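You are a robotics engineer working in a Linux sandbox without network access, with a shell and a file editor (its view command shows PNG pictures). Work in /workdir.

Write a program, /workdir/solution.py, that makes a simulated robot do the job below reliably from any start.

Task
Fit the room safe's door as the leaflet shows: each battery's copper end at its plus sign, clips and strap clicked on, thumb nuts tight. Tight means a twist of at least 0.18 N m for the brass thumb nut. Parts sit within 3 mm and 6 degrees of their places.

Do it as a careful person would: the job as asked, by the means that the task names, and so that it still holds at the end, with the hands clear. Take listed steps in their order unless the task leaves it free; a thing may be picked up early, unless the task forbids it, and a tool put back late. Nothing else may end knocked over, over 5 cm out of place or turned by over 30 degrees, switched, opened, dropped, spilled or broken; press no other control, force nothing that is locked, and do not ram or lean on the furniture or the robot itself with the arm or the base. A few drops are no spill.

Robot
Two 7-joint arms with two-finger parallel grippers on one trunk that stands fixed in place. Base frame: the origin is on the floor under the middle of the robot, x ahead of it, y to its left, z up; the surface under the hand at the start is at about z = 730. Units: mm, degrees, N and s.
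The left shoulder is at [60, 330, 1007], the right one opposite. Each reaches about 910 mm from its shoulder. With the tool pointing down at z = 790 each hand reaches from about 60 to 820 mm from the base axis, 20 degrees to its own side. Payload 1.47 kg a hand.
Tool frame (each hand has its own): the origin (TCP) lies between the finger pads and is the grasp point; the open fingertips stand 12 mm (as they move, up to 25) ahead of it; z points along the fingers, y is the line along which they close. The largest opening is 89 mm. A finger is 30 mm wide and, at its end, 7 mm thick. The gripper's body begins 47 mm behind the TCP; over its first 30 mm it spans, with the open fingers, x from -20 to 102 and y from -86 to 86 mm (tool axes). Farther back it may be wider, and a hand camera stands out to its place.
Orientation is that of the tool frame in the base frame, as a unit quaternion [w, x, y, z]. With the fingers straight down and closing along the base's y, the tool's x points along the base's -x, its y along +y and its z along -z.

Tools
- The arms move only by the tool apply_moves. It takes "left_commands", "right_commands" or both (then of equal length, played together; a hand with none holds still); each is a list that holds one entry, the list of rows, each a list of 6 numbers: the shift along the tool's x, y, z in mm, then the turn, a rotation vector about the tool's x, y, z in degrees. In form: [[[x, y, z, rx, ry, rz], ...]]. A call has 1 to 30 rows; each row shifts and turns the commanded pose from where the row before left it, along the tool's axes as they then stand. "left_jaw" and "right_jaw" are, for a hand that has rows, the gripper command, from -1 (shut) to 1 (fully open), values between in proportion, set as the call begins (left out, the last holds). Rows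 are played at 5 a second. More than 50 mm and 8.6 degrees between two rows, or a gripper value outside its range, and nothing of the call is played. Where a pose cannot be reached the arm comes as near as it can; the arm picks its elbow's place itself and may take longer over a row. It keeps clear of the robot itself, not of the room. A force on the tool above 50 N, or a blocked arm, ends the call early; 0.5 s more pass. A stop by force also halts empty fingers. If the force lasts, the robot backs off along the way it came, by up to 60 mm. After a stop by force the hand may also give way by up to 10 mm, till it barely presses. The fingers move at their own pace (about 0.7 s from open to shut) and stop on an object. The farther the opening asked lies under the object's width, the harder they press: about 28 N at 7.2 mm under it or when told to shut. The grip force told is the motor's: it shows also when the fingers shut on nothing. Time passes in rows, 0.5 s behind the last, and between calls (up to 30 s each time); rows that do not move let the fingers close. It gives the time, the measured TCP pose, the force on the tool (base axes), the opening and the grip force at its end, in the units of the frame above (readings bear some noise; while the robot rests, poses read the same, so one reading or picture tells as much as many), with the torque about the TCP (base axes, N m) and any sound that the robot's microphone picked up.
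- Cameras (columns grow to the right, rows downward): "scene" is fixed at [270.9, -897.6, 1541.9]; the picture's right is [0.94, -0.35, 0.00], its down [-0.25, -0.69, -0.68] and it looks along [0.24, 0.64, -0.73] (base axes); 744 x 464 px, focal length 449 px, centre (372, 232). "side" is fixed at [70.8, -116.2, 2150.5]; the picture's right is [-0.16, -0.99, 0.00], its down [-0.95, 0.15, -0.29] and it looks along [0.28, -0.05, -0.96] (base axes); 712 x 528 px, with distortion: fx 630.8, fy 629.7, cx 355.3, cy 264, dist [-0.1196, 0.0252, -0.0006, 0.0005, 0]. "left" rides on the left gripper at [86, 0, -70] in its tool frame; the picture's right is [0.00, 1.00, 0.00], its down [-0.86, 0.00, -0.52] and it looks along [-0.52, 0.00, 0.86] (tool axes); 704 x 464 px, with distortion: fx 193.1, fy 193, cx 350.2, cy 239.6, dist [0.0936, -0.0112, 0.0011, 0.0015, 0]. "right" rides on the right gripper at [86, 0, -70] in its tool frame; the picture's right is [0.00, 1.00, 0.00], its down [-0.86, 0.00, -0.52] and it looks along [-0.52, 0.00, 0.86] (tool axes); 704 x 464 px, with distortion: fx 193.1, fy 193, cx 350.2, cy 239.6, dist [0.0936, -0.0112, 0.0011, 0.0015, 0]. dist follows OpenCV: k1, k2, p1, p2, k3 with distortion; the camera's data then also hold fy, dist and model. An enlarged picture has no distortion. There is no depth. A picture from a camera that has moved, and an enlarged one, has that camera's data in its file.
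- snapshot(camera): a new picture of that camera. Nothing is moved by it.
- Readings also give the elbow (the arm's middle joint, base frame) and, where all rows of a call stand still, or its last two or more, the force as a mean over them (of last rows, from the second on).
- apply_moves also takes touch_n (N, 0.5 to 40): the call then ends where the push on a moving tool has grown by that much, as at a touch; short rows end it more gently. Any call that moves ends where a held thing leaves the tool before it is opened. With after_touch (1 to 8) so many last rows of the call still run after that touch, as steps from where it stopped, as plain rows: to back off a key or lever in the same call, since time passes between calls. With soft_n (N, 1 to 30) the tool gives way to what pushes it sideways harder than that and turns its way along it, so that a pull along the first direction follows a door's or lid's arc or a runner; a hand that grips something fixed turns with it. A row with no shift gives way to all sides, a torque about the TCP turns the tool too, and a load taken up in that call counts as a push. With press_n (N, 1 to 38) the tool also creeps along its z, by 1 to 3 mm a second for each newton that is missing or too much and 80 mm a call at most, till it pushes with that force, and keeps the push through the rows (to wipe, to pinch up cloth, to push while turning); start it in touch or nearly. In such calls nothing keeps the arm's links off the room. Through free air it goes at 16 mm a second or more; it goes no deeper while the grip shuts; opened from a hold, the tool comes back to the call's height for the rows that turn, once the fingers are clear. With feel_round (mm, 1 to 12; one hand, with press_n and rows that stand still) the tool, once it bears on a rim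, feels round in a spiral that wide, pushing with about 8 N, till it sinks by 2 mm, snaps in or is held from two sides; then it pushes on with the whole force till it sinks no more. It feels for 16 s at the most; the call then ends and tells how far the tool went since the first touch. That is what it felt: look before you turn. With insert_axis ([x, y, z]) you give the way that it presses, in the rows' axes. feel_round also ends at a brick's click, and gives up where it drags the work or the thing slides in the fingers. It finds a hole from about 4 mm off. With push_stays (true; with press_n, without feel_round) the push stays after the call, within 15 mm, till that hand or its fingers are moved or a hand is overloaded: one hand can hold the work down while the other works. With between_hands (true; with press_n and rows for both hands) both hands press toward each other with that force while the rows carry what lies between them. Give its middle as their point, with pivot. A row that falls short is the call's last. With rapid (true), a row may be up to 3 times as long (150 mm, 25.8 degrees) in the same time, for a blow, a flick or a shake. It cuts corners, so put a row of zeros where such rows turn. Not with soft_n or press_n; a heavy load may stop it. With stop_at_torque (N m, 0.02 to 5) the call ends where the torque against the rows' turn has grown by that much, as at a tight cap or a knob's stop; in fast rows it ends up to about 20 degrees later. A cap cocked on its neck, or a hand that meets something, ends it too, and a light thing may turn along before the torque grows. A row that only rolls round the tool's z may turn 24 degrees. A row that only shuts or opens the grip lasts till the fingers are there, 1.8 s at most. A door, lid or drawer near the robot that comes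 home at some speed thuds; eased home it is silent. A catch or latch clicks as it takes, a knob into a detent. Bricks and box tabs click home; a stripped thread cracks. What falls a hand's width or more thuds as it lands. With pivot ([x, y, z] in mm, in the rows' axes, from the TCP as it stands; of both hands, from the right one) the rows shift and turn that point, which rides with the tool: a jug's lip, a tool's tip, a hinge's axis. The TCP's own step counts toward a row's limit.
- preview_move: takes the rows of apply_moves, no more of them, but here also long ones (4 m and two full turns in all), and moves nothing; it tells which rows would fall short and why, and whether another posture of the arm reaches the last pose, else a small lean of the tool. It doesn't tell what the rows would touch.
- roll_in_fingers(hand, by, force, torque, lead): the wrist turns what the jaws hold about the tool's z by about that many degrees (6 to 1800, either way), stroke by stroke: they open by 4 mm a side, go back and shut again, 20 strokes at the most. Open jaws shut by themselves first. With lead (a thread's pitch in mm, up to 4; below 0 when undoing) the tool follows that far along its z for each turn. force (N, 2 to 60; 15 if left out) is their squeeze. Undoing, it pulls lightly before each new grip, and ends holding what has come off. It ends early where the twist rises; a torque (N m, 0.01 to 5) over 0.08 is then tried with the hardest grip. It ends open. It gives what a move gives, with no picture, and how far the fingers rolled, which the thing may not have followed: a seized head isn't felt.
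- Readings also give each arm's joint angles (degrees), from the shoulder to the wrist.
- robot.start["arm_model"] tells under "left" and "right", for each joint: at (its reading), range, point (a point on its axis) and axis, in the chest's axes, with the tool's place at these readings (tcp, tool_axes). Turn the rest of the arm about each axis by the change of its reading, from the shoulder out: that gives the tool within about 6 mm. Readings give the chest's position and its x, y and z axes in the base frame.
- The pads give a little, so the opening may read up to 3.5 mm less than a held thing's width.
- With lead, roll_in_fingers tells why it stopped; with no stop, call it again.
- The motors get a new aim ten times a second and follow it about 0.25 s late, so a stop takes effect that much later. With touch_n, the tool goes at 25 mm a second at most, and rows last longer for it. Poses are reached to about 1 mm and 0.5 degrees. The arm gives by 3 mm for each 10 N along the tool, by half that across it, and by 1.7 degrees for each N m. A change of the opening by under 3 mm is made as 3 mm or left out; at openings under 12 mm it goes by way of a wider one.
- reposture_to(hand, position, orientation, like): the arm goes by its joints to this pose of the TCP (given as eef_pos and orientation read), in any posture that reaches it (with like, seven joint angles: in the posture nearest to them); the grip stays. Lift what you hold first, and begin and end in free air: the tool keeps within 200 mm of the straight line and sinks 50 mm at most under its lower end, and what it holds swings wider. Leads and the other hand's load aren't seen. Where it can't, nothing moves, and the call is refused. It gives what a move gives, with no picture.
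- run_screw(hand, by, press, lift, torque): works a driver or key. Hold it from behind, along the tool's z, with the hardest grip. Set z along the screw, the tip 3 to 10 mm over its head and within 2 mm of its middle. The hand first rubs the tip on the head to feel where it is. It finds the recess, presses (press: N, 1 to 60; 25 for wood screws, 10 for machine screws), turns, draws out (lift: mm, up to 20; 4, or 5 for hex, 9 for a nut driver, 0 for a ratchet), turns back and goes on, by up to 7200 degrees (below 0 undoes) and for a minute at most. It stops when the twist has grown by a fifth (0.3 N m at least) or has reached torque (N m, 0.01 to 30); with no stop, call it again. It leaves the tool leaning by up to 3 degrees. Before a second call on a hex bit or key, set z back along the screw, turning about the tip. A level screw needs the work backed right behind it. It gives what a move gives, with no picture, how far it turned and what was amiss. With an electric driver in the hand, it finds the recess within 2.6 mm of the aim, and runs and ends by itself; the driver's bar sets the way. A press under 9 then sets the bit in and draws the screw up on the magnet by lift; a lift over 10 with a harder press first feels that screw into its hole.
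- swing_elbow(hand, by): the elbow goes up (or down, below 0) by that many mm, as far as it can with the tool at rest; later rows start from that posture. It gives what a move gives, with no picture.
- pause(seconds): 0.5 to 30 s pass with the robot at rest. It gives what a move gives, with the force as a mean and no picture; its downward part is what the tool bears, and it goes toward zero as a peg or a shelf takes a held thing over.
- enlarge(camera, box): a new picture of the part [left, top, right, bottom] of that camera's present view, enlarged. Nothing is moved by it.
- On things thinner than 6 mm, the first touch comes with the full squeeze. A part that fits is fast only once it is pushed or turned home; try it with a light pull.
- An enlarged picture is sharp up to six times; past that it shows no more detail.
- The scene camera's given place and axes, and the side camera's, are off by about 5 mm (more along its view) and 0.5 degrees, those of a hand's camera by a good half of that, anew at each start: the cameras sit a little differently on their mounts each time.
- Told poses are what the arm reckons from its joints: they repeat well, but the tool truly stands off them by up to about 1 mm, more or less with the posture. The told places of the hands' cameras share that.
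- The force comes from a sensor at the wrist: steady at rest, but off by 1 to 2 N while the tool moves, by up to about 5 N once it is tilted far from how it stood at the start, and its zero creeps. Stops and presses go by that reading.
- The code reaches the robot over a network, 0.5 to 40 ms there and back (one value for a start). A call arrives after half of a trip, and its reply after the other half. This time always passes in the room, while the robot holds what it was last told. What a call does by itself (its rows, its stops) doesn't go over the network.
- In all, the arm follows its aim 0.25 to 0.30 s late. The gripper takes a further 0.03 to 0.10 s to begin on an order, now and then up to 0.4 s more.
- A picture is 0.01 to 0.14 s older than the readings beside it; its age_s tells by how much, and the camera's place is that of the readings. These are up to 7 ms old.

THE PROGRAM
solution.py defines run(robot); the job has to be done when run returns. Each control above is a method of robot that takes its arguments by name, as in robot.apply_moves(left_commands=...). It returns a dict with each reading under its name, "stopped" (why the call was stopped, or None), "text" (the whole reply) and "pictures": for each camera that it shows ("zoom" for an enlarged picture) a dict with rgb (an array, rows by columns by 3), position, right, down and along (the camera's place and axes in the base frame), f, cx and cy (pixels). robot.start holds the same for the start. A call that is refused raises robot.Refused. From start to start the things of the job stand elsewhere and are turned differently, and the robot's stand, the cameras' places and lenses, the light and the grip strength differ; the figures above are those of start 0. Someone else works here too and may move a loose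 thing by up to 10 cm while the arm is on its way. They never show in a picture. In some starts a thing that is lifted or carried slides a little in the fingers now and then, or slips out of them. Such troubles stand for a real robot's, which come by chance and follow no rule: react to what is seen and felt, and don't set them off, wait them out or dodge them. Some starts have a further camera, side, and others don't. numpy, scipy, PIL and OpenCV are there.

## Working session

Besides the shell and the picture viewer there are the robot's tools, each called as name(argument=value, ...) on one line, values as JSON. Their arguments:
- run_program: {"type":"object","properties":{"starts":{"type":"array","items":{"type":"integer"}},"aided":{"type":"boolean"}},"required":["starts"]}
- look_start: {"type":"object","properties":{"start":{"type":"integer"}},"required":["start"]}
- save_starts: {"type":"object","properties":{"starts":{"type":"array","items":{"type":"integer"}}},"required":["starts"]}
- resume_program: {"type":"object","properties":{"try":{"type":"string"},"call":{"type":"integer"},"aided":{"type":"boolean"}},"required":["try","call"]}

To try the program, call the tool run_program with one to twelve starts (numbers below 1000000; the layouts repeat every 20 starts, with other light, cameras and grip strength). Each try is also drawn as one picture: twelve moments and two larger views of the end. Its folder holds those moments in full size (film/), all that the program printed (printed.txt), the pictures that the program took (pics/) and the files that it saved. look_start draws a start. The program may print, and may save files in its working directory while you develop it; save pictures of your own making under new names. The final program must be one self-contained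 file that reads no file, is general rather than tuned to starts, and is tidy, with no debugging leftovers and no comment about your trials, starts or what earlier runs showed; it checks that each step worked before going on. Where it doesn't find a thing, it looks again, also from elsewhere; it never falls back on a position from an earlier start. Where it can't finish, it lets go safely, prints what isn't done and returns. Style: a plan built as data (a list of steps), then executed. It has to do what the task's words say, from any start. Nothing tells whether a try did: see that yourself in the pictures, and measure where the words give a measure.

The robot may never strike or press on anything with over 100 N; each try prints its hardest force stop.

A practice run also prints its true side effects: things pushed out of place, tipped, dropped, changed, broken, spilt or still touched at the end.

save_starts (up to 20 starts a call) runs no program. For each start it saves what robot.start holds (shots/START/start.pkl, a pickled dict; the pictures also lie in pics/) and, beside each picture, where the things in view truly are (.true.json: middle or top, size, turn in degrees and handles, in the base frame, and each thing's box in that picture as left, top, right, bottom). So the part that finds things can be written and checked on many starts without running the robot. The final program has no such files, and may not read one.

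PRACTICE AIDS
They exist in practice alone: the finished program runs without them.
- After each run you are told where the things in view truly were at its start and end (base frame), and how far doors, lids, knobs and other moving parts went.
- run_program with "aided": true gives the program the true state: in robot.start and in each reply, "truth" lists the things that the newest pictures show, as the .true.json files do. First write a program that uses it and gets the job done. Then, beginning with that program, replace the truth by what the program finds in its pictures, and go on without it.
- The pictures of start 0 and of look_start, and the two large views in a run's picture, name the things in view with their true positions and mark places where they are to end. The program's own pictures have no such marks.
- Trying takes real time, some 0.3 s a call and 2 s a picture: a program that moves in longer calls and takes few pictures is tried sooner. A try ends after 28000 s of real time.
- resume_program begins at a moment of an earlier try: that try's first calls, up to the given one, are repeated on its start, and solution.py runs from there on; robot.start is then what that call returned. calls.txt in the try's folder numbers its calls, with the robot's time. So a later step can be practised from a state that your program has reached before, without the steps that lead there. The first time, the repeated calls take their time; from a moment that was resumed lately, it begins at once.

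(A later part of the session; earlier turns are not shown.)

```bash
            arm.reposture(arm.berth)
        troubles = Counter()
        while (left := [step for step in self.plan if step not in self.bench.fitted]) and troubles[left[0]] < ATTEMPTS:
            try:
                note("STEP", left[0].name, max(arm.reading["time"] for arm in self.arms))  #dev
                self.carry_out(left[0])
            except Trouble as trouble:
                print(f"{left[0].name}: {trouble}")
                troubles[left[0]] += ATTEMPTS // 2 + 1 if isinstance(trouble, Lost) else 1
                self.door_known &= not isinstance(trouble, DoorMoved)
        return left

    def withdraw(self):
        for arm in self.arms:
            try:
                self.free_hand(arm)
                self.planner.park(arm)
            except Trouble as trouble:
                print(f"The {arm.name} hand isn't parked: {trouble}")


def run(robot):
    fitter = Fitter(robot, PLAN)
    left = fitter.work()
    fitter.withdraw()
    print("Not done: " + ", ".join(step.name for step in left) if left else "The safe's door is fitted.")
E
python - <<'E'
s=open('/workdir/src/e_arm.py').read()
s=s.replace('''    """A step went otherwise than planned."""
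''','''    """A step went otherwise than planned."""


class DoorMoved(Trouble):
    """The door has to be found anew."""


class Lost(Trouble):
    """A search of the whole table was in vain."""
''')
open('/workdir/src/e_arm.py','w').write(s)
E
cat > build.py <<'E'
import glob,sys
final='--final' in sys.argv
s=open('/workdir/src/head.py').read()+''.join(open(f).read() for f in sorted(glob.glob('/workdir/src/[a-z]_*.py')))
if final: s=''.join(l for l in s.splitlines(True) if not l.rstrip().endswith('#dev'))
for f in sys.argv[1:]:
    if f!='--final': s+='\n\n'+open(f).read()
open('/workdir/solution.py','w').write(s)
E
cat > x_dev.py <<'E'
import pickle, traceback, time
LOG=[]; NPIC=[0]
np.set_printoptions(precision=2,suppress=True,linewidth=200,legacy='1.25')
def note(*w): print(*w)
def record(tag,pictures,kind,frame,radius=0):
    B=FITTER[0].bench
    LOG.append(dict(tag=tag,n=pictures[0].n,ns=[p.n for p in pictures],kind=kind.name,frame=frame.copy(),radius=radius,things=[(t.kind.name,t.frame.copy()) for t in B.fixtures()+B.loose],fitted=[(s.name,t.frame.copy()) for s,t in B.fitted.items()]))
    pickle.dump(LOG,open('log.pkl','wb'))
def look(self,box=Arm.CLEAR_VIEW):
    data=self.robot.enlarge(camera=self.name, box=[int(side) for side in box])["pictures"]["zoom"]
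    p=Picture(data, self.mount, [fingers(round(self.read("width")))]); NPIC[0]+=1; p.n=NPIC[0]; p.w=self.read('width')
    d={k:v for k,v in data.items() if k!='rgb'}; d.update(mount=self.mount,width=p.w,hand=self.name,aim=self.aim,jpg=cv2.imencode('.png',data['rgb'])[1]); pickle.dump(d,open(f'p{p.n}.pkl','wb'))
    print('  [p%d]'%p.n,end='')
    return p
Arm.look=look
FITTER=[]
_init=Fitter.__init__
def init(self,*a): _init(self,*a); FITTER[:]=[self]
Fitter.__init__=init
_run=run
def run(robot):
    try: _run(robot)
    except Exception: print(traceback.format_exc())
    print('\n'*1500)
E
cat >> dev.py <<'E'
def note(*w): print(*w)
def record(*a): pass
E
cat > t7.py <<'E'
from dev import *
import time
class R: pass
def make(i,things,fitted=()):
    r=R(); r.start=ld(f'shots/{i%20}/start.pkl'); f=Fitter(r,PLAN); B=f.bench
    for n,F in things:
        t=Thing(KN[n],F)
        if n=='door': B.door=t
        elif n=='leaflet': B.leaflet=t
        else:
            if n=='battery rack': B.rack=t
            else: B.loose.append(t)
            B.ground=cv2.convexHull(np.vstack([B.ground,footprint(t)]))
    for n,F in fitted:
        s=[s for s in PLAN if s.name==n][0]; B.fitted[s]=Thing(s.kind,F)
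    f.plus={33:0,11:180,-11:0,-33:180}; return f
if __name__=='__main__':
  Bs=ld('tmp/benches.pkl')
  for i in map(int,sys.argv[1:]) if sys.argv[1:] else range(20):
    f=make(i,Bs[i]); B=f.bench; P=f.planner; out=[]; t0=time.time()
    for a in f.arms: a.aim=a.berth
    def goto(a,T):
        try: w=P.route(a,T); a.aim=T; return '' if len(w)<=3 else '~'
        except Trouble: a.aim=T; return '!ROUTE'
    def do(m):
        r=goto(m.arm,P.cruising(backed(m.part.frame@m.hold.tool,28))); m.arm.aim=m.part.frame@m.hold.tool; m.arm.load=Thing(m.part.kind,inverse(m.hold.tool))
        r+=goto(m.arm,m.goal@m.hold.tool); m.arm.load=None; m.part.frame=m.goal
        return '%s%d/%d/%d%s'%(m.arm.name[0],m.hold.cost,m.hold.lean,m.play,r)
    for s in PLAN:
        seat=raised(B.door.frame@f.seat_of(s),s.stand); parts=sorted((p for p in B.loose if p.kind is s.kind),key=lambda p:apart(p.frame,seat)); txt=s.kind.name.split()[-1]+':'; lean=LEAN_TO_FINISH[s.finish]; t=time.time()
        m=next(filter(None,(P.direct(p,p.frame,seat,lean) for p in parts)),None)
        if not m:
            m=next(filter(None,(P.ferry(p,seat,lean) for p in parts)),None)
            if not m: out.append(txt+'NOFERRY'); B.loose.remove(parts[0]); continue
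            txt+='['+do(m)+']'; m=P.direct(m.part,m.part.frame,seat,lean)
        txt+=do(m)
        if s.finish=='screw' and not all(P.clears_leaflet(seat@flat(0,0,0,a)@m.hold.tool,40,8) for a in range(0,360,15)): txt+='!SWEEP'
        if time.time()-t>4: txt+='(%.0fs)'%(time.time()-t)
        out.append(txt); B.loose.remove(m.part); m.part.frame=raised(m.goal,-s.stand); B.fitted[s]=m.part
    print(i,'%.0fs'%(time.time()-t0),' '.join(out),flush=True)
E
(python t3.py 0 1 2 3 4 5 6 7 8 9 > tmp/t3a.txt; cp tmp/benches.pkl tmp/ba.pkl) & sleep 5; python t3.py 10 11 12 13 14 15 16 17 18 19 > tmp/t3b.txt; cp tmp/benches.pkl tmp/bb.pkl; wait; cat tmp/t3a.txt tmp/t3b.txt | sed 's/np.float..//g'; python -c "
import pickle
a=pickle.load(open('tmp/ba.pkl','rb'));b=pickle.load(open('tmp/bb.pkl','rb'))
pickle.dump({i:(a if i<10 else b)[i] for i in range(20)},open('tmp/benches.pkl','wb'))"
```

```text
0 3.2 24.4 door 0.68 leaf 0.80 rack 0.63 [] err [2.36 2.44 2.74] low [('locking bar', 0.61), ('large gear', 0.61), ('small gear', 0.64)]
1 2.9 23.5 door 0.67 leaf 0.74 rack 0.63 [] err [1.87 2.03 5.12] low [('locking bar', 0.46), ('motor', 0.54), ('small gear', 0.68)]
2 2.7 24.4 door 0.72 leaf 0.84 rack 0.70 [] err [3.01 3.19 3.5 ] low [('large gear', 0.57), ('motor', 0.58), ('small gear', 0.61)]
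3 2.6 25.3 door 0.68 leaf 0.74 rack 0.65 [] err [4.   4.41 4.7 ] low [('locking bar', (0.51)), ('gear bridge', 0.56), ('battery', 0.61)]
yaw worm motor [ -0.   -0.  113.1] 109.0
4 2.9 24.5 door 0.68 leaf 0.80 rack 0.68 [] err [2.58 2.88 3.53] low [('large gear', 0.51), ('locking bar', 0.56), ('motor', 0.6)]
5 2.6 22.8 door 0.72 leaf 0.81 rack 0.70 [] err [2.94 3.08 3.19] low [('large gear', 0.53), ('motor', 0.65), ('locking bar', 0.68)]
yaw worm motor [   0.      0.   -165.13] -171.0
6 2.3 21.0 door 0.72 leaf 0.82 rack 0.71 [] err [3.2  4.13 5.86] low [('motor', 0.5), ('large gear', 0.62), ('small gear', 0.68)]
7 2.6 22.1 door 0.71 leaf 0.67 rack 0.70 [] err [3.03 3.06 3.26] low [('large gear', 0.56), ('locking bar', 0.63), ('small gear', 0.64)]
8 2.8 20.3 door 0.70 leaf 0.80 rack 0.63 [] err [3.11 3.15 3.16] low [('large gear', 0.57), ('gear bridge', 0.6), ('locking bar', 0.62)]
9 2.6 22.4 door 0.71 leaf 0.80 rack 0.68 [] err [2.24 2.66 2.75] low [('large gear', 0.55), ('locking bar', 0.59), ('small gear', 0.6)]
10 3.0 24.3 door 0.70 leaf 0.81 rack 0.69 [] err [1.5  1.83 2.78] low [('large gear', 0.55), ('small gear', 0.59), ('locking bar', 0.65)]
11 2.6 23.1 door 0.71 leaf 0.80 rack 0.67 [] err [3.12 3.13 3.39] low [('large gear', 0.62), ('locking bar', 0.66), ('small gear', 0.69)]
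12 2.6 26.0 door 0.70 leaf 0.82 rack 0.71 [] err [3.81 4.06 4.14] low [('small gear', 0.63), ('motor', 0.64), ('large gear', 0.68)]
13 3.0 24.3 door 0.71 leaf 0.81 rack 0.68 [] err [3.27 3.28 4.25] low [('large gear', 0.55), ('small gear', 0.55), ('locking bar', 0.61)]
14 2.6 23.0 door 0.69 leaf 0.83 rack 0.66 [] err [2.98 3.56 4.51] low [('small gear', 0.57), ('locking bar', 0.6), ('motor', 0.61)]
15 2.4 23.9 door 0.68 leaf 0.82 rack 0.71 [] err [3.19 3.57 4.22] low [('locking bar', 0.44), ('small gear', 0.61), ('motor', 0.61)]
16 2.4 22.4 door 0.71 leaf 0.80 rack 0.68 [] err [3.01 3.36 3.4 ] low [('large gear', 0.64), ('motor', 0.7), ('small gear', 0.73)]
yaw locking bar [  0.01  -0.01 -88.06] -92.0
17 3.0 21.9 door 0.69 leaf 0.79 rack 0.70 [] err [3.5  3.91 6.48] low [('large gear', 0.47), ('motor', 0.59), ('locking bar', (0.59))]
18 2.5 21.7 door 0.69 leaf 0.81 rack 0.69 [] err [2.33 2.8  4.86] low [('large gear', 0.42), ('small gear', 0.57), ('locking bar', 0.6)]
19 2.2 20.1 door 0.61 leaf 0.74 rack 0.66 [] err [4.04 4.79 5.38] low [('locking bar', 0.45), ('yoke', 0.56), ('motor', 0.66)]
```

```bash
cd /workdir && ls && wc -l src/*.py
```

```text
build.py
dev.py
dimfit.py
doorfit.py
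lib0.py
lib1.py
mont.py
partfit.py
pics
redoor.py
refit.py
runs
shots
solution.py
src
start0
t.py
t2.py
t3.py
t4.py
t5.py
t6.py
t7.py
t8.py
t8b.py
t9.py
tmp
truth.py
x_collect.py
x_dev.py
x_survey.py
x_tmp.py
  165 src/a_geometry.py
  181 src/b_shapes.py
  249 src/c_models.py
  367 src/d_vision.py
  175 src/e_arm.py
  121 src/f_bench.py
  236 src/g_holds.py
  173 src/h_look.py
   12 src/head.py
  314 src/i_work.py
 1993 total
```

```bash
cd /workdir && cat src/head.py src/a_geometry.py src/b_shapes.py src/c_models.py
```

```text
import math
from collections import Counter
from dataclasses import dataclass
from functools import cache, cached_property
from itertools import islice, product

import cv2
import numpy as np
from numpy.linalg import inv as inverse
from scipy.spatial.transform import Rotation
from scipy.stats import qmc

# ---------------------------------------------------------------- geometry
# Poses are 4x4 matrices in the base frame. Lengths are mm, angles degrees.

TABLE = 730.0
UP = np.array([0.0, 0.0, 1.0])


def turn(vector):
    """Rotation matrix of a rotation vector."""
    return cv2.Rodrigues(np.radians(np.asarray(vector, float)))[0]


def turn_of(matrix):
    """Rotation vector of a rotation matrix."""
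    return Rotation.from_matrix(matrix[:3, :3]).as_rotvec(degrees=True)


def pose(position=(0, 0, 0), rotation=(0, 0, 0)):
    result = np.eye(4)
    result[:3, :3] = turn(rotation)
    result[:3, 3] = position
    return result


def flat(x, y, z, yaw=0.0):
    return pose((x, y, z), (0, 0, yaw))


def carry(frame, points):
    return np.asarray(points, float) @ frame[:3, :3].T + frame[:3, 3]


def shifted(frame, offset):
    result = frame.copy()
    result[:3, 3] += offset
    return result


def raised(frame, height):
    return shifted(frame, UP * height)


def unit(vectors):
    return vectors / np.maximum(np.linalg.norm(vectors, axis=-1, keepdims=True), 1e-9)


def wrap(angle, period=360.0):
    return (angle + period / 2) % period - period / 2


def heading(vector):
    return math.degrees(math.atan2(vector[1], vector[0]))


def bearing(angle):
    return np.array([math.cos(math.radians(angle)), math.sin(math.radians(angle)), 0.0])


def apart(first, second):
    """Level distance between two poses."""
    return float(np.linalg.norm(first[:2, 3] - second[:2, 3]))


def slant(vectors):
    """The angle between directions and straight up."""
    return np.degrees(np.arccos(np.clip(vectors[..., 2], -1, 1)))


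def righting(vector):
    """The shortest turn that brings a direction straight up."""
    return unit(np.cross(vector, UP)) * slant(vector)


def turned_about(point, rotation, frame):
    return pose(point, rotation) @ shifted(frame, -point)


FINGERS_DOWN = pose(rotation=(180, 0, 0))


def hand_pose(position, yaw, lean=(0, 0, 0)):
    """Fingers down with the camera side toward yaw, then leant by a level rotation vector."""
    return pose(position, lean) @ flat(0, 0, 0, yaw) @ FINGERS_DOWN


def lean_toward(direction, angle):
    """The lean that swings the fingertips toward a compass direction."""
    return bearing(direction - 90) * angle


def yaw_and_lean(tool):
    """The inverse of hand_pose."""
    lean = -righting(-tool[:3, 2])
    return heading(turn(-lean) @ tool[:3, 0]), lean


class Chain:
    """An arm's kinematics, from the model that the robot gives."""

    LEAST_BEND = 42

    def __init__(self, model, chest):
        self.zero = np.array(model["at"])
        self.limits = np.array(model["range"])
        self.points = carry(chest, model["point"])
        self.axes = unit(np.array(model["axis"]) @ chest[:3, :3].T)
        self.tool = pose(model["tcp"])
        self.tool[:3, :3] = Rotation.from_matrix(np.array(model["tool_axes"]).T).as_matrix()
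        self.tool = chest @ self.tool
        self.shoulder = self.points[0]
        self.sense = np.sign(self.axes[0, 2])
        tool, points, _ = self.forward(np.array([0, 0, 0, self.LEAST_BEND, 0, 0, 0]))
        wrist = carry(inverse(tool), points[5])
        self.hand, self.crank = -wrist[2], math.hypot(*wrist[:2])
        self.span = np.linalg.norm(points[5] - self.shoulder)

    def forward(self, joints):
        """The tool's pose, and each joint's point and axis."""
        rotation, offset = np.eye(3), np.zeros(3)
        points, axes = np.empty((7, 3)), np.empty((7, 3))
        for i, angle in enumerate(joints - self.zero):
            points[i], axes[i] = rotation @ self.points[i] + offset, rotation @ self.axes[i]
            step = turn(axes[i] * angle)
            rotation, offset = step @ rotation, step @ (offset - points[i]) + points[i]
        frame = np.eye(4)
        frame[:3, :3], frame[:3, 3] = rotation, offset
        return frame @ self.tool, points, axes

    def azimuth(self, tools):
        out = tools[..., :3, 3] - self.shoulder
        return np.degrees(np.arctan2(out[..., 1], out[..., 0]))

    def wrist_turn(self, tools):
        """How far the camera side is turned from pointing away from the shoulder."""
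        side, ahead = tools[..., :3, 0], tools[..., :3, 2]
        level = side[..., :2] + ahead[..., :2] * side[..., 2:] / np.maximum(1 - ahead[..., 2:], 1e-6)
        return wrap(np.degrees(np.arctan2(level[..., 1], level[..., 0])) - self.azimuth(tools))

    def slack(self, tools):
        """About how much farther the arm could stretch."""
        ahead = tools[..., :3, 2]
        out = tools[..., :3, 3] - ahead * self.hand - self.shoulder
        crank = unit(out - ahead * (out * ahead).sum(-1, keepdims=True)) * self.crank
        return self.span - np.linalg.norm(out - crank, axis=-1)

    def solve(self, tool):
        """Elbow-up joint angles that reach a pose with room to spare, or None."""
        if self.slack(tool) < 0:
            return None
        joints = np.array([self.sense * self.azimuth(tool), 15.0, 0.0, 100.0, 0.0, 65.0, 0.0])
        frame, _, axes = self.forward(joints)
        joints[6] = wrap(yaw_and_lean(tool)[0] - yaw_and_lean(frame)[0]) * np.sign(axes[6, 2])
        free = [0, 1, 3, 4, 5, 6]
        for _ in range(25):
            frame, points, axes = self.forward(joints)
            error = np.r_[tool[:3, 3] - frame[:3, 3],
                          np.radians(turn_of(tool[:3, :3] @ frame[:3, :3].T)) * 200]
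            if np.abs(error).max() < 0.5:
                joints[6] = wrap(joints[6])
                inside = (joints > self.limits[:, 0] + 7) & (joints < self.limits[:, 1] - 7)
                return joints if inside.all() and joints[3] > self.LEAST_BEND else None
            jacobian = np.c_[np.cross(axes, frame[:3, 3] - points), axes * 200][free].T
            step = np.linalg.solve(jacobian.T @ jacobian + 25 * np.eye(6), jacobian.T @ error)
            joints[free] += np.degrees(step) * min(1.0, 0.5 / np.abs(step).max())
        return None


# ---------------------------------------------------------------- shapes

def rectangle(centre, size):
    return np.array(centre) + np.array([(-1, -1), (1, -1), (1, 1), (-1, 1)]) * np.array(size) / 2


class Shape:
    """A rigid thing as a union of convex solids, with sample points along its edges.

    An edge sample holds: the core point of the rounded edge, its tangent, the normals of the
    two faces that meet there, the rounding radius and a weight.
    """

    def __init__(self, step):
        self.step = step
        self.solids = []
        self.edges = np.zeros((0, 14))
        self.paints = []
        self.hull = np.zeros((0, 3))

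    def _edge(self, points, tangent, first, second, radius, weight=1.0):
        columns = [np.broadcast_to(c, points.shape) for c in (points, tangent, first, second)]
        rest = np.broadcast_to([radius, weight], (len(points), 2))
        self.edges = np.vstack([self.edges, np.hstack(columns + [rest])])

    def _along(self, start, end):
        count = max(1, round(np.linalg.norm(end - start) / self.step))
        return start + np.outer((np.arange(count) + 0.5) / count, end - start)

    def _round(self, radius, least=12):
        count = max(least, round(2 * math.pi * radius / self.step))
        angles = np.arange(count) * 2 * math.pi / count
        return np.c_[np.cos(angles), np.sin(angles), 0 * angles]

    def _solid(self, corners, low, high, frame):
        """Add a convex prism; returns the outward normals of its sides."""
        normals = unit(np.cross(np.roll(corners, -1, 0) - corners, UP))
        faces = np.vstack([normals, UP, -UP]) @ frame[:3, :3].T
        offsets = np.r_[(normals * corners).sum(1), high, -low] + faces @ frame[:3, 3]
        self.solids.append(np.c_[faces, offsets])
        gap = max(self.step, 4)
        levels = np.linspace(low, high, 2 + int((high - low) / gap))
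        rim = np.vstack([np.linspace(a, b, 2 + int(np.linalg.norm(b - a) / gap))[1:]
                         for a, b in zip(corners, np.roll(corners, -1, 0))])
        self.hull = np.vstack([self.hull] + [carry(frame, rim + UP * z) for z in levels])
        return normals

    def prism(self, corners, low, high, bevel=0.0, frame=np.eye(4), weight=1.0, foot=True):
        """An upright convex prism; its corners run counter-clockwise."""
        corners = np.c_[np.array(corners, float), np.zeros(len(corners))]
        normals = self._solid(corners, low, high, frame)
        before = np.roll(normals, 1, 0)
        core = corners - bevel * (normals + before) / (1 + (normals * before).sum(1))[:, None]
        bottom, top = UP * (low + bevel), UP * (high - bevel)
        rotation = frame[:3, :3]
        for here, there, normal, last in zip(core, np.roll(core, -1, 0), normals, before):
            runs = [(here + top, there + top, UP), (here + bottom, here + top, last)]
            if foot:
                runs.append((here + bottom, there + bottom, -UP))
            for start, end, other in runs if weight else ():
                if np.linalg.norm(end - start) > 0.6 * self.step:
                    self._edge(carry(frame, self._along(start, end)), rotation @ unit(end - start),
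                               rotation @ normal, rotation @ other, bevel, weight)
        return self

    def box(self, centre, size, low, high, **style):
        return self.prism(rectangle(centre, size), low, high, **style)

    def rod(self, centre, radius, low, high, bevel=0.0, frame=np.eye(4), weight=1.0, foot=True):
        """An upright cylinder."""
        centre, rotation = np.array([*centre, 0.0]), frame[:3, :3]
        facets = np.array([bearing(angle) for angle in range(0, 360, 30)])
        self._solid(centre + facets * radius, low, high, frame)
        if not weight:
            return self
        out = self._round(radius)
        for level, face in [(high - bevel, UP), (low + bevel, -UP)][:1 + foot]:
            self._edge(carry(frame, centre + out * (radius - bevel) + UP * level),
                       np.cross(UP, out) @ rotation.T, out @ rotation.T, rotation @ face,
                       bevel, weight)
        axis = carry(frame, self._along(centre + UP * (low + bevel), centre + UP * (high - bevel)))
        for sense in (1, -1):
            self._edge(axis, sense * rotation[:, 2], 0, 0, radius, weight)
        return self

    def circle(self, centre, radius, level, weight=1.0):
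        """A hole's rim or a painted circle on a top face."""
        out = self._round(radius, 20)
        self._edge(np.array([*centre, level]) + out * radius, np.cross(UP, out), UP, UP, 0, weight)
        return self

    def line(self, start, end, normal=UP, weight=1.0):
        start, end = np.array(start, float), np.array(end, float)
        self._edge(self._along(start, end), unit(end - start), normal, normal, 0, weight)
        return self

    def outline(self, corners, level, weight=1.0, frame=np.eye(4)):
        """A closed line on a top face."""
        corners = carry(frame, np.c_[np.array(corners, float), np.full(len(corners), level)])
        for start, end in zip(corners, np.roll(corners, -1, 0)):
            self.line(start, end, frame[:3, 2], weight)
        return self

    def band(self, radius, level, frame):
        """A painted line round a cylinder."""
        out = self._round(radius)
        normal = out @ frame[:3, :3].T
        self._edge(carry(frame, out * radius + UP * level), np.cross(UP, out) @ frame[:3, :3].T,
                   normal, normal, 0)
        return self

    def paint(self, name, xs, ys, level):
        """Spots that show a known colour."""
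        self.paints.append((name, np.array([(x, y, level) for x in xs for y in ys], float)))
        return self

    def contour(self, eye):
        """The edge samples that face an eye, all in the shape's frame: point, tangent, weight."""
        core, tangent, first, second = (self.edges[:, i:i + 3] for i in (0, 3, 6, 9))
        view = unit(eye - core)
        sees = np.c_[(first * view).sum(1), (second * view).sum(1)]
        middle, side = first + second, unit(np.cross(tangent, view))
        curved = ~middle.any(1)
        crease = sees.min(1) > 0.05
        side[(side * middle).sum(1) < 0] *= -1
        points = core + np.where(crease[:, None], unit(middle), side) * self.edges[:, 12:13]
        weight = self.edges[:, 13] * np.where(crease, np.clip(1.3 - self.edges[:, 12], 0, 1), 1)
        keep = (curved | (sees.max(1) > 0.15)) & (weight > 0)
        return points[keep], tangent[keep], weight[keep]

    def top_view(self, rest, count):
        """So many of the level edge samples that show from above in a resting pose."""
        eye = carry(inverse(rest), UP * 1e5)
        points, tangent, weight = self.contour(eye)
        keep = ~self.hides(points + unit(eye) * 1.5, eye, -0.1)
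        keep &= np.abs(tangent @ rest[2, :3]) < 0.9
        total = np.cumsum(weight * keep)
        chosen = np.searchsorted(total, (np.arange(count) + 0.5) / count * total[-1])
        return carry(rest, points[chosen]), tangent[chosen] @ rest[:3, :3].T

    def hides(self, points, eye, margin):
        """Which points lie in or behind the solids, grown by margin; all in the shape's frame."""
        hidden = np.zeros(len(points), bool)
        for planes in self.solids:
            outside = points @ planes[:, :3].T - planes[:, 3] - margin
            at_eye = planes[:, :3] @ eye - planes[:, 3] - margin
            with np.errstate(divide="ignore", invalid="ignore"):
                crossing = outside / (outside - at_eye)
            enter = np.where(outside > 0, crossing, 0).max(1)
            leave = np.where(at_eye > 0, crossing, 1).min(1)
            hidden |= (enter < leave) & ~((outside > 0) & (at_eye > 0)).any(1)
        return hidden

    @cached_property
    def corners(self):
        """The corners of the box round it, the lowest first and the highest last."""
        return np.array(list(product(*zip(self.hull.min(0), self.hull.max(0)))))

    def contains(self, points, gap):
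        """Whether any of some points, in the shape's frame, lies within about gap of it."""
        points = points[((points > self.corners[0] - gap) & (points < self.corners[-1] + gap)).all(1)]
        return len(points) > 0 and any((points @ planes[:, :3].T - planes[:, 3]).max(1).min() < gap
                                       for planes in self.solids)


def collides(shape, frame, obstacles, gap):
    """Whether a shape at a pose comes within gap of any of a list of (shape, frame)."""
    for other, there in obstacles:
        between = inverse(there) @ frame
        box = carry(between, shape.corners)
        if (box.min(0) < other.corners[-1] + gap).all() and (box.max(0) > other.corners[0] - gap).all():
            if (other.contains(carry(between, shape.hull), gap)
                    or shape.contains(carry(inverse(between), other.hull), gap)):
                return True
    return False


def lowest(shape, frame):
    return float((shape.hull @ frame[2, :3]).min() + frame[2, 3])


# ---------------------------------------------------------------- the things
# Each stands on z = 0 of its own frame. The door's x runs toward the bolts and its y toward the
# key barrel, as in the leaflet's view from above.

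ALONG_X = pose(rotation=(0, 90, 0))
ALONG_Y = pose(rotation=(90, 0, 0))

# Lines on which the fingers may close.
BY_X, BY_Y, BY_Z = np.eye(3)[:, None]
ROUND_Z = np.array([bearing(angle) for angle in range(0, 180, 30)])
ROUND_X = np.array([np.roll(bearing(angle), 1) for angle in range(0, 180, 15)])


@dataclass(eq=False)
class Grip:
    """Where the fingers can hold a part, in its frame."""
    width: float
    lines: np.ndarray
    at: tuple
    past: tuple  # How far the fingertips may go beyond that point, the best first.


@dataclass(eq=False)
class Kind:
    """A sort of thing. It looks the same again after a turn by its period (0 if it is round)."""
    name: str
    shape: Shape
    period: float = 360
    grips: tuple = ()
    falls: tuple = ()  # The turns by which it may lie otherwise than upright.
    rough: Shape = None  # How it looks from afar.

    def __post_init__(self):
        self.rough = self.rough or self.shape
        self.middle = (self.rough.hull.min(0) + self.rough.hull.max(0)) / 2
        self.size = float(np.linalg.norm(self.rough.hull - self.middle, axis=1).max())
        self.rests = [self.resting(pose(rotation=fall)) for fall in ((0, 0, 0), *self.falls)]

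    def resting(self, turned):
        """The pose, turned so, in which it stands on z = 0 with its middle over the origin."""
        x, y, _ = carry(turned, self.middle)
        return shifted(turned, (-x, -y, -carry(turned, self.rough.hull)[:, 2].min()))


def door_shape():
    shape = Shape(3).box((0, 0), (300, 190), 0, 5, weight=0)
    shape.line((150, -91, 5), (150, 91, 5))
    shape.box((-148.4, 0), (3, 190), 0, 14.8, bevel=0.3, weight=0.5)
    shape.outline(rectangle((-107.9, -72), (62.3, 20.3)), 5.2)
    for side in (1, -1):
        shape.box((0, side * 93.5), (299.6, 3), 0, 14.8, bevel=0.3, weight=0.5)
        shape.rod((0, 0), 5.9, -17, 17, frame=pose((-155, side * 58, 7)) @ ALONG_Y, weight=0.5)
        # A locking bar's guide: bed, stop, rails and the cheeks that take the clip.
        shape.box((102, side * 48), (96, 27), 5, 8.8, bevel=0.3, foot=False)
        shape.box((56.2, side * 48), (4.2, 18), 8.8, 16.7, bevel=0.3, foot=False)
        for edge in (1, -1):
            shape.box((71.7, side * 48 + edge * 11.2), (25, 2.95), 8.8, 13.9, bevel=0.3, foot=False)
            shape.box((123, side * 48 + edge * 11.45), (15.35, 3.85), 8.8, 27.6, bevel=0.3, foot=False)
        # A post of the bridge, with its stud.
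        shape.prism([(20, side * 72) + bearing(a)[:2] * 7.1 for a in range(30, 360, 60)], 5, 27)
        shape.rod((20, side * 72), 2.96, 27, 40.5, bevel=0.7, foot=False)
        # Two of the circuit board's four feet.
        shape.rod((-34 + side * 22, -50 + side * 15), 4.4, 5, 11)
        shape.rod((-34 + side * 22, -50 + side * 15), 1.9, 11, 18, bevel=0.7, foot=False)
        shape.rod((-34 + side * 22, -50 - side * 15), 2.9, 5, 11)
        # The battery holder's walls and the tab that takes the strap.
        shape.box((-110 + side * 27.5, 0), (3, 88), 5, 16.7, bevel=0.3, weight=0.5)
        shape.box((-110, side * 42.4), (52, 3.3), 5, 13.8, bevel=0.3, weight=0.5)
        shape.box((-110, side * 42.5), (18, 2.9), 13.8, 22.3, bevel=0.3, weight=0.5, foot=False)
    for y in (-22, 0, 22):
        shape.box((-110, y), (52, 5.7), 7.4, 13.8, bevel=0.3, weight=0.5, foot=False)
    for y in (-33, -11, 11, 33):
        for size in ((44.5, 8.6), (43.3, 7.4)):
            shape.outline(rectangle((-110, y), size), 7.4, 0.3)
    for y in (4, -33):
        shape.rod((20, y), 7, 5, 7, foot=False).rod((20, y), 2.95, 7, 24.6, bevel=0.7, foot=False)
    shape.rod((-52, 72), 13.95, 5, 13.7, bevel=0.3).circle((-52, 72), 10.35, 13.7)
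    shape.box((-30, 34), (44, 31), 5, 9.8, bevel=0.3).outline(rectangle((-30, 34), (37.4, 25.4)), 9.8)
    return shape.paint("slate", (70, 100, 130), (-15, 0, 15), 5).paint("brass", (100, 142), (-48, 48), 9)


def leaflet_shape():
    shape = Shape(10).prism([(-2, 0), (215, 0), (150, 266)], -210, 210, frame=ALONG_Y, weight=0)
    face = pose((-4, 0, 4), (0, -60, 0))
    shape.outline(rectangle((150, 0), (300, 420)), 0, frame=face)
    shape.outline(rectangle((45, -120), (68, 108)), 0, frame=face)
    shape.outline([(87, 84), (33, 101), (11, -3), (66, -20)], 0, frame=face)
    shape.outline(rectangle((139, 0), (262, 400)), 0, 0.5, face)
    shape.outline(rectangle((139, 0), (88, 400)), 0, 0.5, face)
    return shape


def rack_shape():
    shape = Shape(3).box((0, 0), (129, 62), 0, 6)
    for slot in (-48.75, -16.25, 16.25, 48.75):
        for side in (1, -1):
            shape.box((slot + side * 9, 0), (2.5, 50), 6, 9.5, weight=0.3, foot=False)
    return shape.paint("wood", (-32.5, 0, 32.5), (-20, 0, 20), 6)


def bar_shape():
    shape = Shape(1.5).box((-41.6, 0), (24.8, 18), 0, 18, bevel=1)
    shape.rod((-42, 0), 2.92, 18, 30.3, bevel=0.7, foot=False)
    shape.rod((0, 0), 8.95, -29.2, 53.6, bevel=1.5, frame=pose((0, 0, 9)) @ ALONG_X, foot=False)
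    return shape.paint("steel", range(-20, 50, 10), (-3, 3), 16)


def staple_shape(width, length, height, back, paint):
    """A clip or the strap: a back with a leg at each end."""
    shape = Shape(1.2).box((0, 0), (width, length), height - back, height, bevel=1)
    for side in (1, -1):
        shape.box((0, side * (length / 2 - 1.6)), (width, 3.2), 0, height - 2.5, bevel=1)
    return shape.paint(paint, (-4, 0, 4), np.linspace(-0.35, 0.35, 4) * length, height)


def link_shape(size, thickness, rib, hole, paint):
    """The yoke or the bridge: a strip with a rib on it and a hole near each end."""
    shape = Shape(1.5).box((0, 0), size, 0, thickness, bevel=0.3)
    shape.box((0, 0), rib, thickness, 17, bevel=0.8, foot=False)
    shape.circle((0, hole), 4.1, thickness).circle((0, -hole), 4.1, thickness)
    return shape.paint(paint, (-3, 3), (-12, -4, 4, 12), 17)


def gear_kind(name, teeth, root, tip, paint):
    """A gear. From afar its teeth blur into a round edge."""
    toothed = Shape(1).rod((0, 0), root, 0, 10, weight=0)
    for tooth in range(teeth):
        toothed.prism([(root - 0.3, -1.45), (tip, -0.72), (tip, 0.72), (root - 0.3, 1.45)], 0, 10,
                      frame=flat(0, 0, 0, tooth * 360 / teeth))
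    blurred = Shape(1).rod((0, 0), (root + tip) / 2, 0, 10)
    spots = (-root / 2 - 1, root / 2 + 1)
    for shape in (toothed, blurred):
        shape.rod((0, 0), 6.65, 10, 17, bevel=0.3, foot=False).circle((0, 0), 3.27, 17)
        shape.paint(paint, spots, spots, 10)
    grips = Grip(13.3, ROUND_Z, (0, 0, 14), (2.8,)), Grip(2 * tip - 0.4, ROUND_Z, (0, 0, 5), (2, 0))
    return Kind(name, toothed, 360 / teeth, grips, (OVER, ON_SIDE), blurred)


def barrel_shape():
    shape = Shape(1).rod((0, 0), 10.1, 0, 19.6, bevel=0.5).rod((0, 0), 10.8, 19.6, 25, bevel=0.8)
    shape.circle((0, 0), 5.95, 25).circle((0, 0), 3.7, 25)
    return shape.paint("brass", (-6, 6), (-6, 6), 25)


def nut_shape():
    shape = Shape(1).rod((0, 0), 6, 0, 3.4, weight=0).rod((0, 0), 12.6, 3.4, 13.6, bevel=0.3)
    return shape.circle((0, 0), 3.2, 13.6).paint("brass", (-6, 6), (-6, 6), 13.6)


def motor_shape():
    shaft = pose((0, 0, 10)) @ ALONG_X
    shape = Shape(1.2).box((-20.6, 0), (32.8, 24), 0, 20, bevel=3.5)
    shape.box((-38.1, 0), (2.3, 21.8), 1, 19, bevel=1)
    shape.rod((0, 0), 1.1, -4.2, 14.5, frame=shaft, foot=False)
    shape.rod((0, 0), 3.95, 14.5, 38.5, frame=shaft, weight=0.5)
    return shape.paint("steel", (-28, -20, -12), (-5, 5), 20).paint("copper", (20, 26, 32), (0,), 13)


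def board_shape():
    shape = Shape(1.2).box((0, 0), (58, 44), 0, 1.5).box((0, 0), (19.8, 16), 1.5, 18, bevel=0.6)
    shape.rod((-19, 12), 5.9, 1.5, 8.9, bevel=0.5).box((19.4, -10.4), (11, 11), 1.5, 3.2)
    shape.circle((22, 15), 2.75, 1.5).circle((-22, -15), 2.75, 1.5)
    shape.paint("blue", (-5, 5), (-3, 3), 18).paint("green", (-25, 25), (0,), 1.5)
    return shape.paint("black", (-20, -18), (12,), 9)


def battery_shape():
    axis = pose((0, 0, 7)) @ ALONG_X
    shape = Shape(1).rod((0, 0), 7, -25, 23.3, bevel=0.4, frame=axis).band(7, 8.5, axis)
    shape.rod((0, 0), 2.8, 23.3, 24.8, bevel=0.3, frame=axis, weight=0.5, foot=False)
    shape.paint("teal", (-19, -13, -7, -1), (-2.5, 2.5), 11)
    return shape.paint("copper", (13, 16, 19), (-2.5, 2.5), 11)


OVER, ON_SIDE, ON_LEFT, ON_RIGHT = (180, 0, 0), (0, 90, 0), (-90, 0, 0), (90, 0, 0)

DOOR = Kind("door", door_shape())
LEAFLET = Kind("leaflet", leaflet_shape())
RACK = Kind("battery rack", rack_shape(), 180)
BAR = Kind("locking bar", bar_shape(), 360, (
    Grip(18, BY_Y, (-22, 0, 9), (3,)), Grip(18, BY_Y, (-42, 0, 9), (2,)),
    Grip(18, ROUND_X, (-3, 0, 9), (3.5,)), Grip(18, BY_Y, (22, 0, 9), (5,))), (ON_LEFT, ON_RIGHT))
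CLIP = Kind("clip", staple_shape(15.3, 33.6, 15.4, 5.25, "red"), 180, (
    Grip(33.6, BY_Y, (0, 0, 8), (4, 1, -2)), Grip(15.3, BY_X, (0, 0, 12.8), (2.3, 7))),
    (ON_SIDE, OVER, ON_LEFT))
YOKE = Kind("yoke", link_shape((21.4, 119.5), 3.9, (14, 39.7), 48, "brass"), 180, (
    Grip(14, BY_X, (0, 0, 11), (5, 1)), Grip(39.7, BY_Y, (0, 0, 11), (5, 1)),
    *(Grip(14, BY_X, (0, y, 11), (5, 1)) for y in (-12, 12)),
    Grip(21.4, BY_X, (0, 0, 2), (4,)), Grip(17, BY_Z, (0, 0, 8.5), (2,))), ((0, 106, 0), OVER))
BARREL = Kind("key barrel", barrel_shape(), 0, (
    Grip(21.6, ROUND_Z, (0, 0, 21), (8, 4)), Grip(20.2, ROUND_Z, (0, 0, 10), (2, -2))),
    ((0, 88, 0), OVER))
MOTOR = Kind("motor", motor_shape(), 360, (
    *(Grip(24, BY_Y, (x, 0, 10), (3, 0)) for x in (-19, -29, -10)),
    Grip(20, BY_Z, (-20, 0, 10), (2,))), (ON_LEFT, ON_RIGHT))
SMALL_GEAR = gear_kind("small gear", 15, 11.6, 14.0, "blue")
LARGE_GEAR = gear_kind("large gear", 28, 22.55, 24.9, "ivory")
BOARD = Kind("circuit board", board_shape(), 360, (
    Grip(16, BY_Y, (0, 0, 14), (3.5,)), Grip(19.8, BY_X, (0, 0, 14), (3.5,)),
    Grip(44, BY_Y, (0, 0, 1), (5,))), (OVER,))
BATTERY = Kind("battery", battery_shape(), 360, (
    Grip(50, BY_X, (0, 0, 7), (1,)), *(Grip(14, BY_Y, (x, 0, 7), (4.5, 2)) for x in (0, -16, 16))))
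STRAP = Kind("strap", staple_shape(18, 95.1, 13.8, 4, "white"), 180, (
    *(Grip(18, BY_X, (0, y, 12), (3, 6)) for y in (0, -20, 20, -36, 36)),
    Grip(4, BY_Z, (0, 0, 11.8), (0,))), (ON_SIDE, OVER))
BRIDGE = Kind("gear bridge", link_shape((23.2, 167.1), 3.75, (12, 55.3), 72, "steel"), 180, (
    Grip(12, BY_X, (0, 0, 11), (4.5, 1)), Grip(55.3, BY_Y, (0, 0, 11), (4.5, 1)),
    *(Grip(12, BY_X, (0, y, 11), (4.5, 1)) for y in (-18, 18)),
    Grip(23.2, BY_X, (0, 0, 2), (4,)), Grip(17, BY_Z, (0, 0, 8.5), (2,))), ((0, 113, 0), OVER))
NUT = Kind("thumb nut", nut_shape(), 0, (Grip(25.2, ROUND_Z, (0, 0, 8.5), (5, 2.5, -1)),), (OVER, ON_SIDE))


# ---------------------------------------------------------------- the hand

CAMERA_IN_TOOL = pose((86.2, 0, -69.45), (0, -31.12, 0)) @ flat(0, 0, 0, 90)
HAND_BODY = (Shape(12).box((0, 0), (58, 108), -100, -45, weight=0)
             .box((0, 0), (76, 108), -170, -100, weight=0).rod((0, 0), 52, -300, -170, weight=0)
             .box((-46, 0), (28, 38), -124, -78, weight=0).box((55, 0), (44, 16), -135, -85, weight=0)
             .box((91, 0), (42, 38), -102, -60, weight=0))


def fingertip(width):
    """How far the fingertips stand ahead of the TCP at an opening."""
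    return math.sqrt(55.25 ** 2 - (width / 2 - 8.9) ** 2) - 29.95


@cache
def fingers(width, play=0.0):
    """The room that the fingers take at an opening and at up to play mm more."""
    shape, tip = Shape(4), fingertip(width)
    for side, (breadth, thickness, back, front) in product((1, -1), (
            (30, 7.2, 42, 0), (16, 14.1, 42, 10.5), (32, 22, 52, 38), (32, 38, 66, 50), (16, 53, 95, 62))):
        depth = thickness + play / 2
        shape.box((0, side * (width + depth) / 2), (breadth, depth), tip - back, tip - front, weight=0)
    return shape


def finger_outline(width):
    """The lines along which the hand's camera sees the fingers against the background."""
    shape, tip = Shape(0.8), fingertip(width)
    lines = [((15, 2.8, -1.46), (15, 5.8, -1.46)), ((15, 7.08, -3), (15, 7.08, -10)),
             ((6.95, 10.7, -10.58), (6.95, 13.3, -10.58)), ((6.95, 14.05, -12), (6.95, 14.05, -30)),
             ((-9, 0.08, -0.43), (9, 0.08, -0.43)), ((-15.44, 0.08, -6), (-15.44, 0.08, -26))]
    for ends in lines:
        for side in (1, -1):
            shape.line(*((x, side * (width / 2 + y), tip + z) for x, y, z in ends), -UP)
    return shape
```

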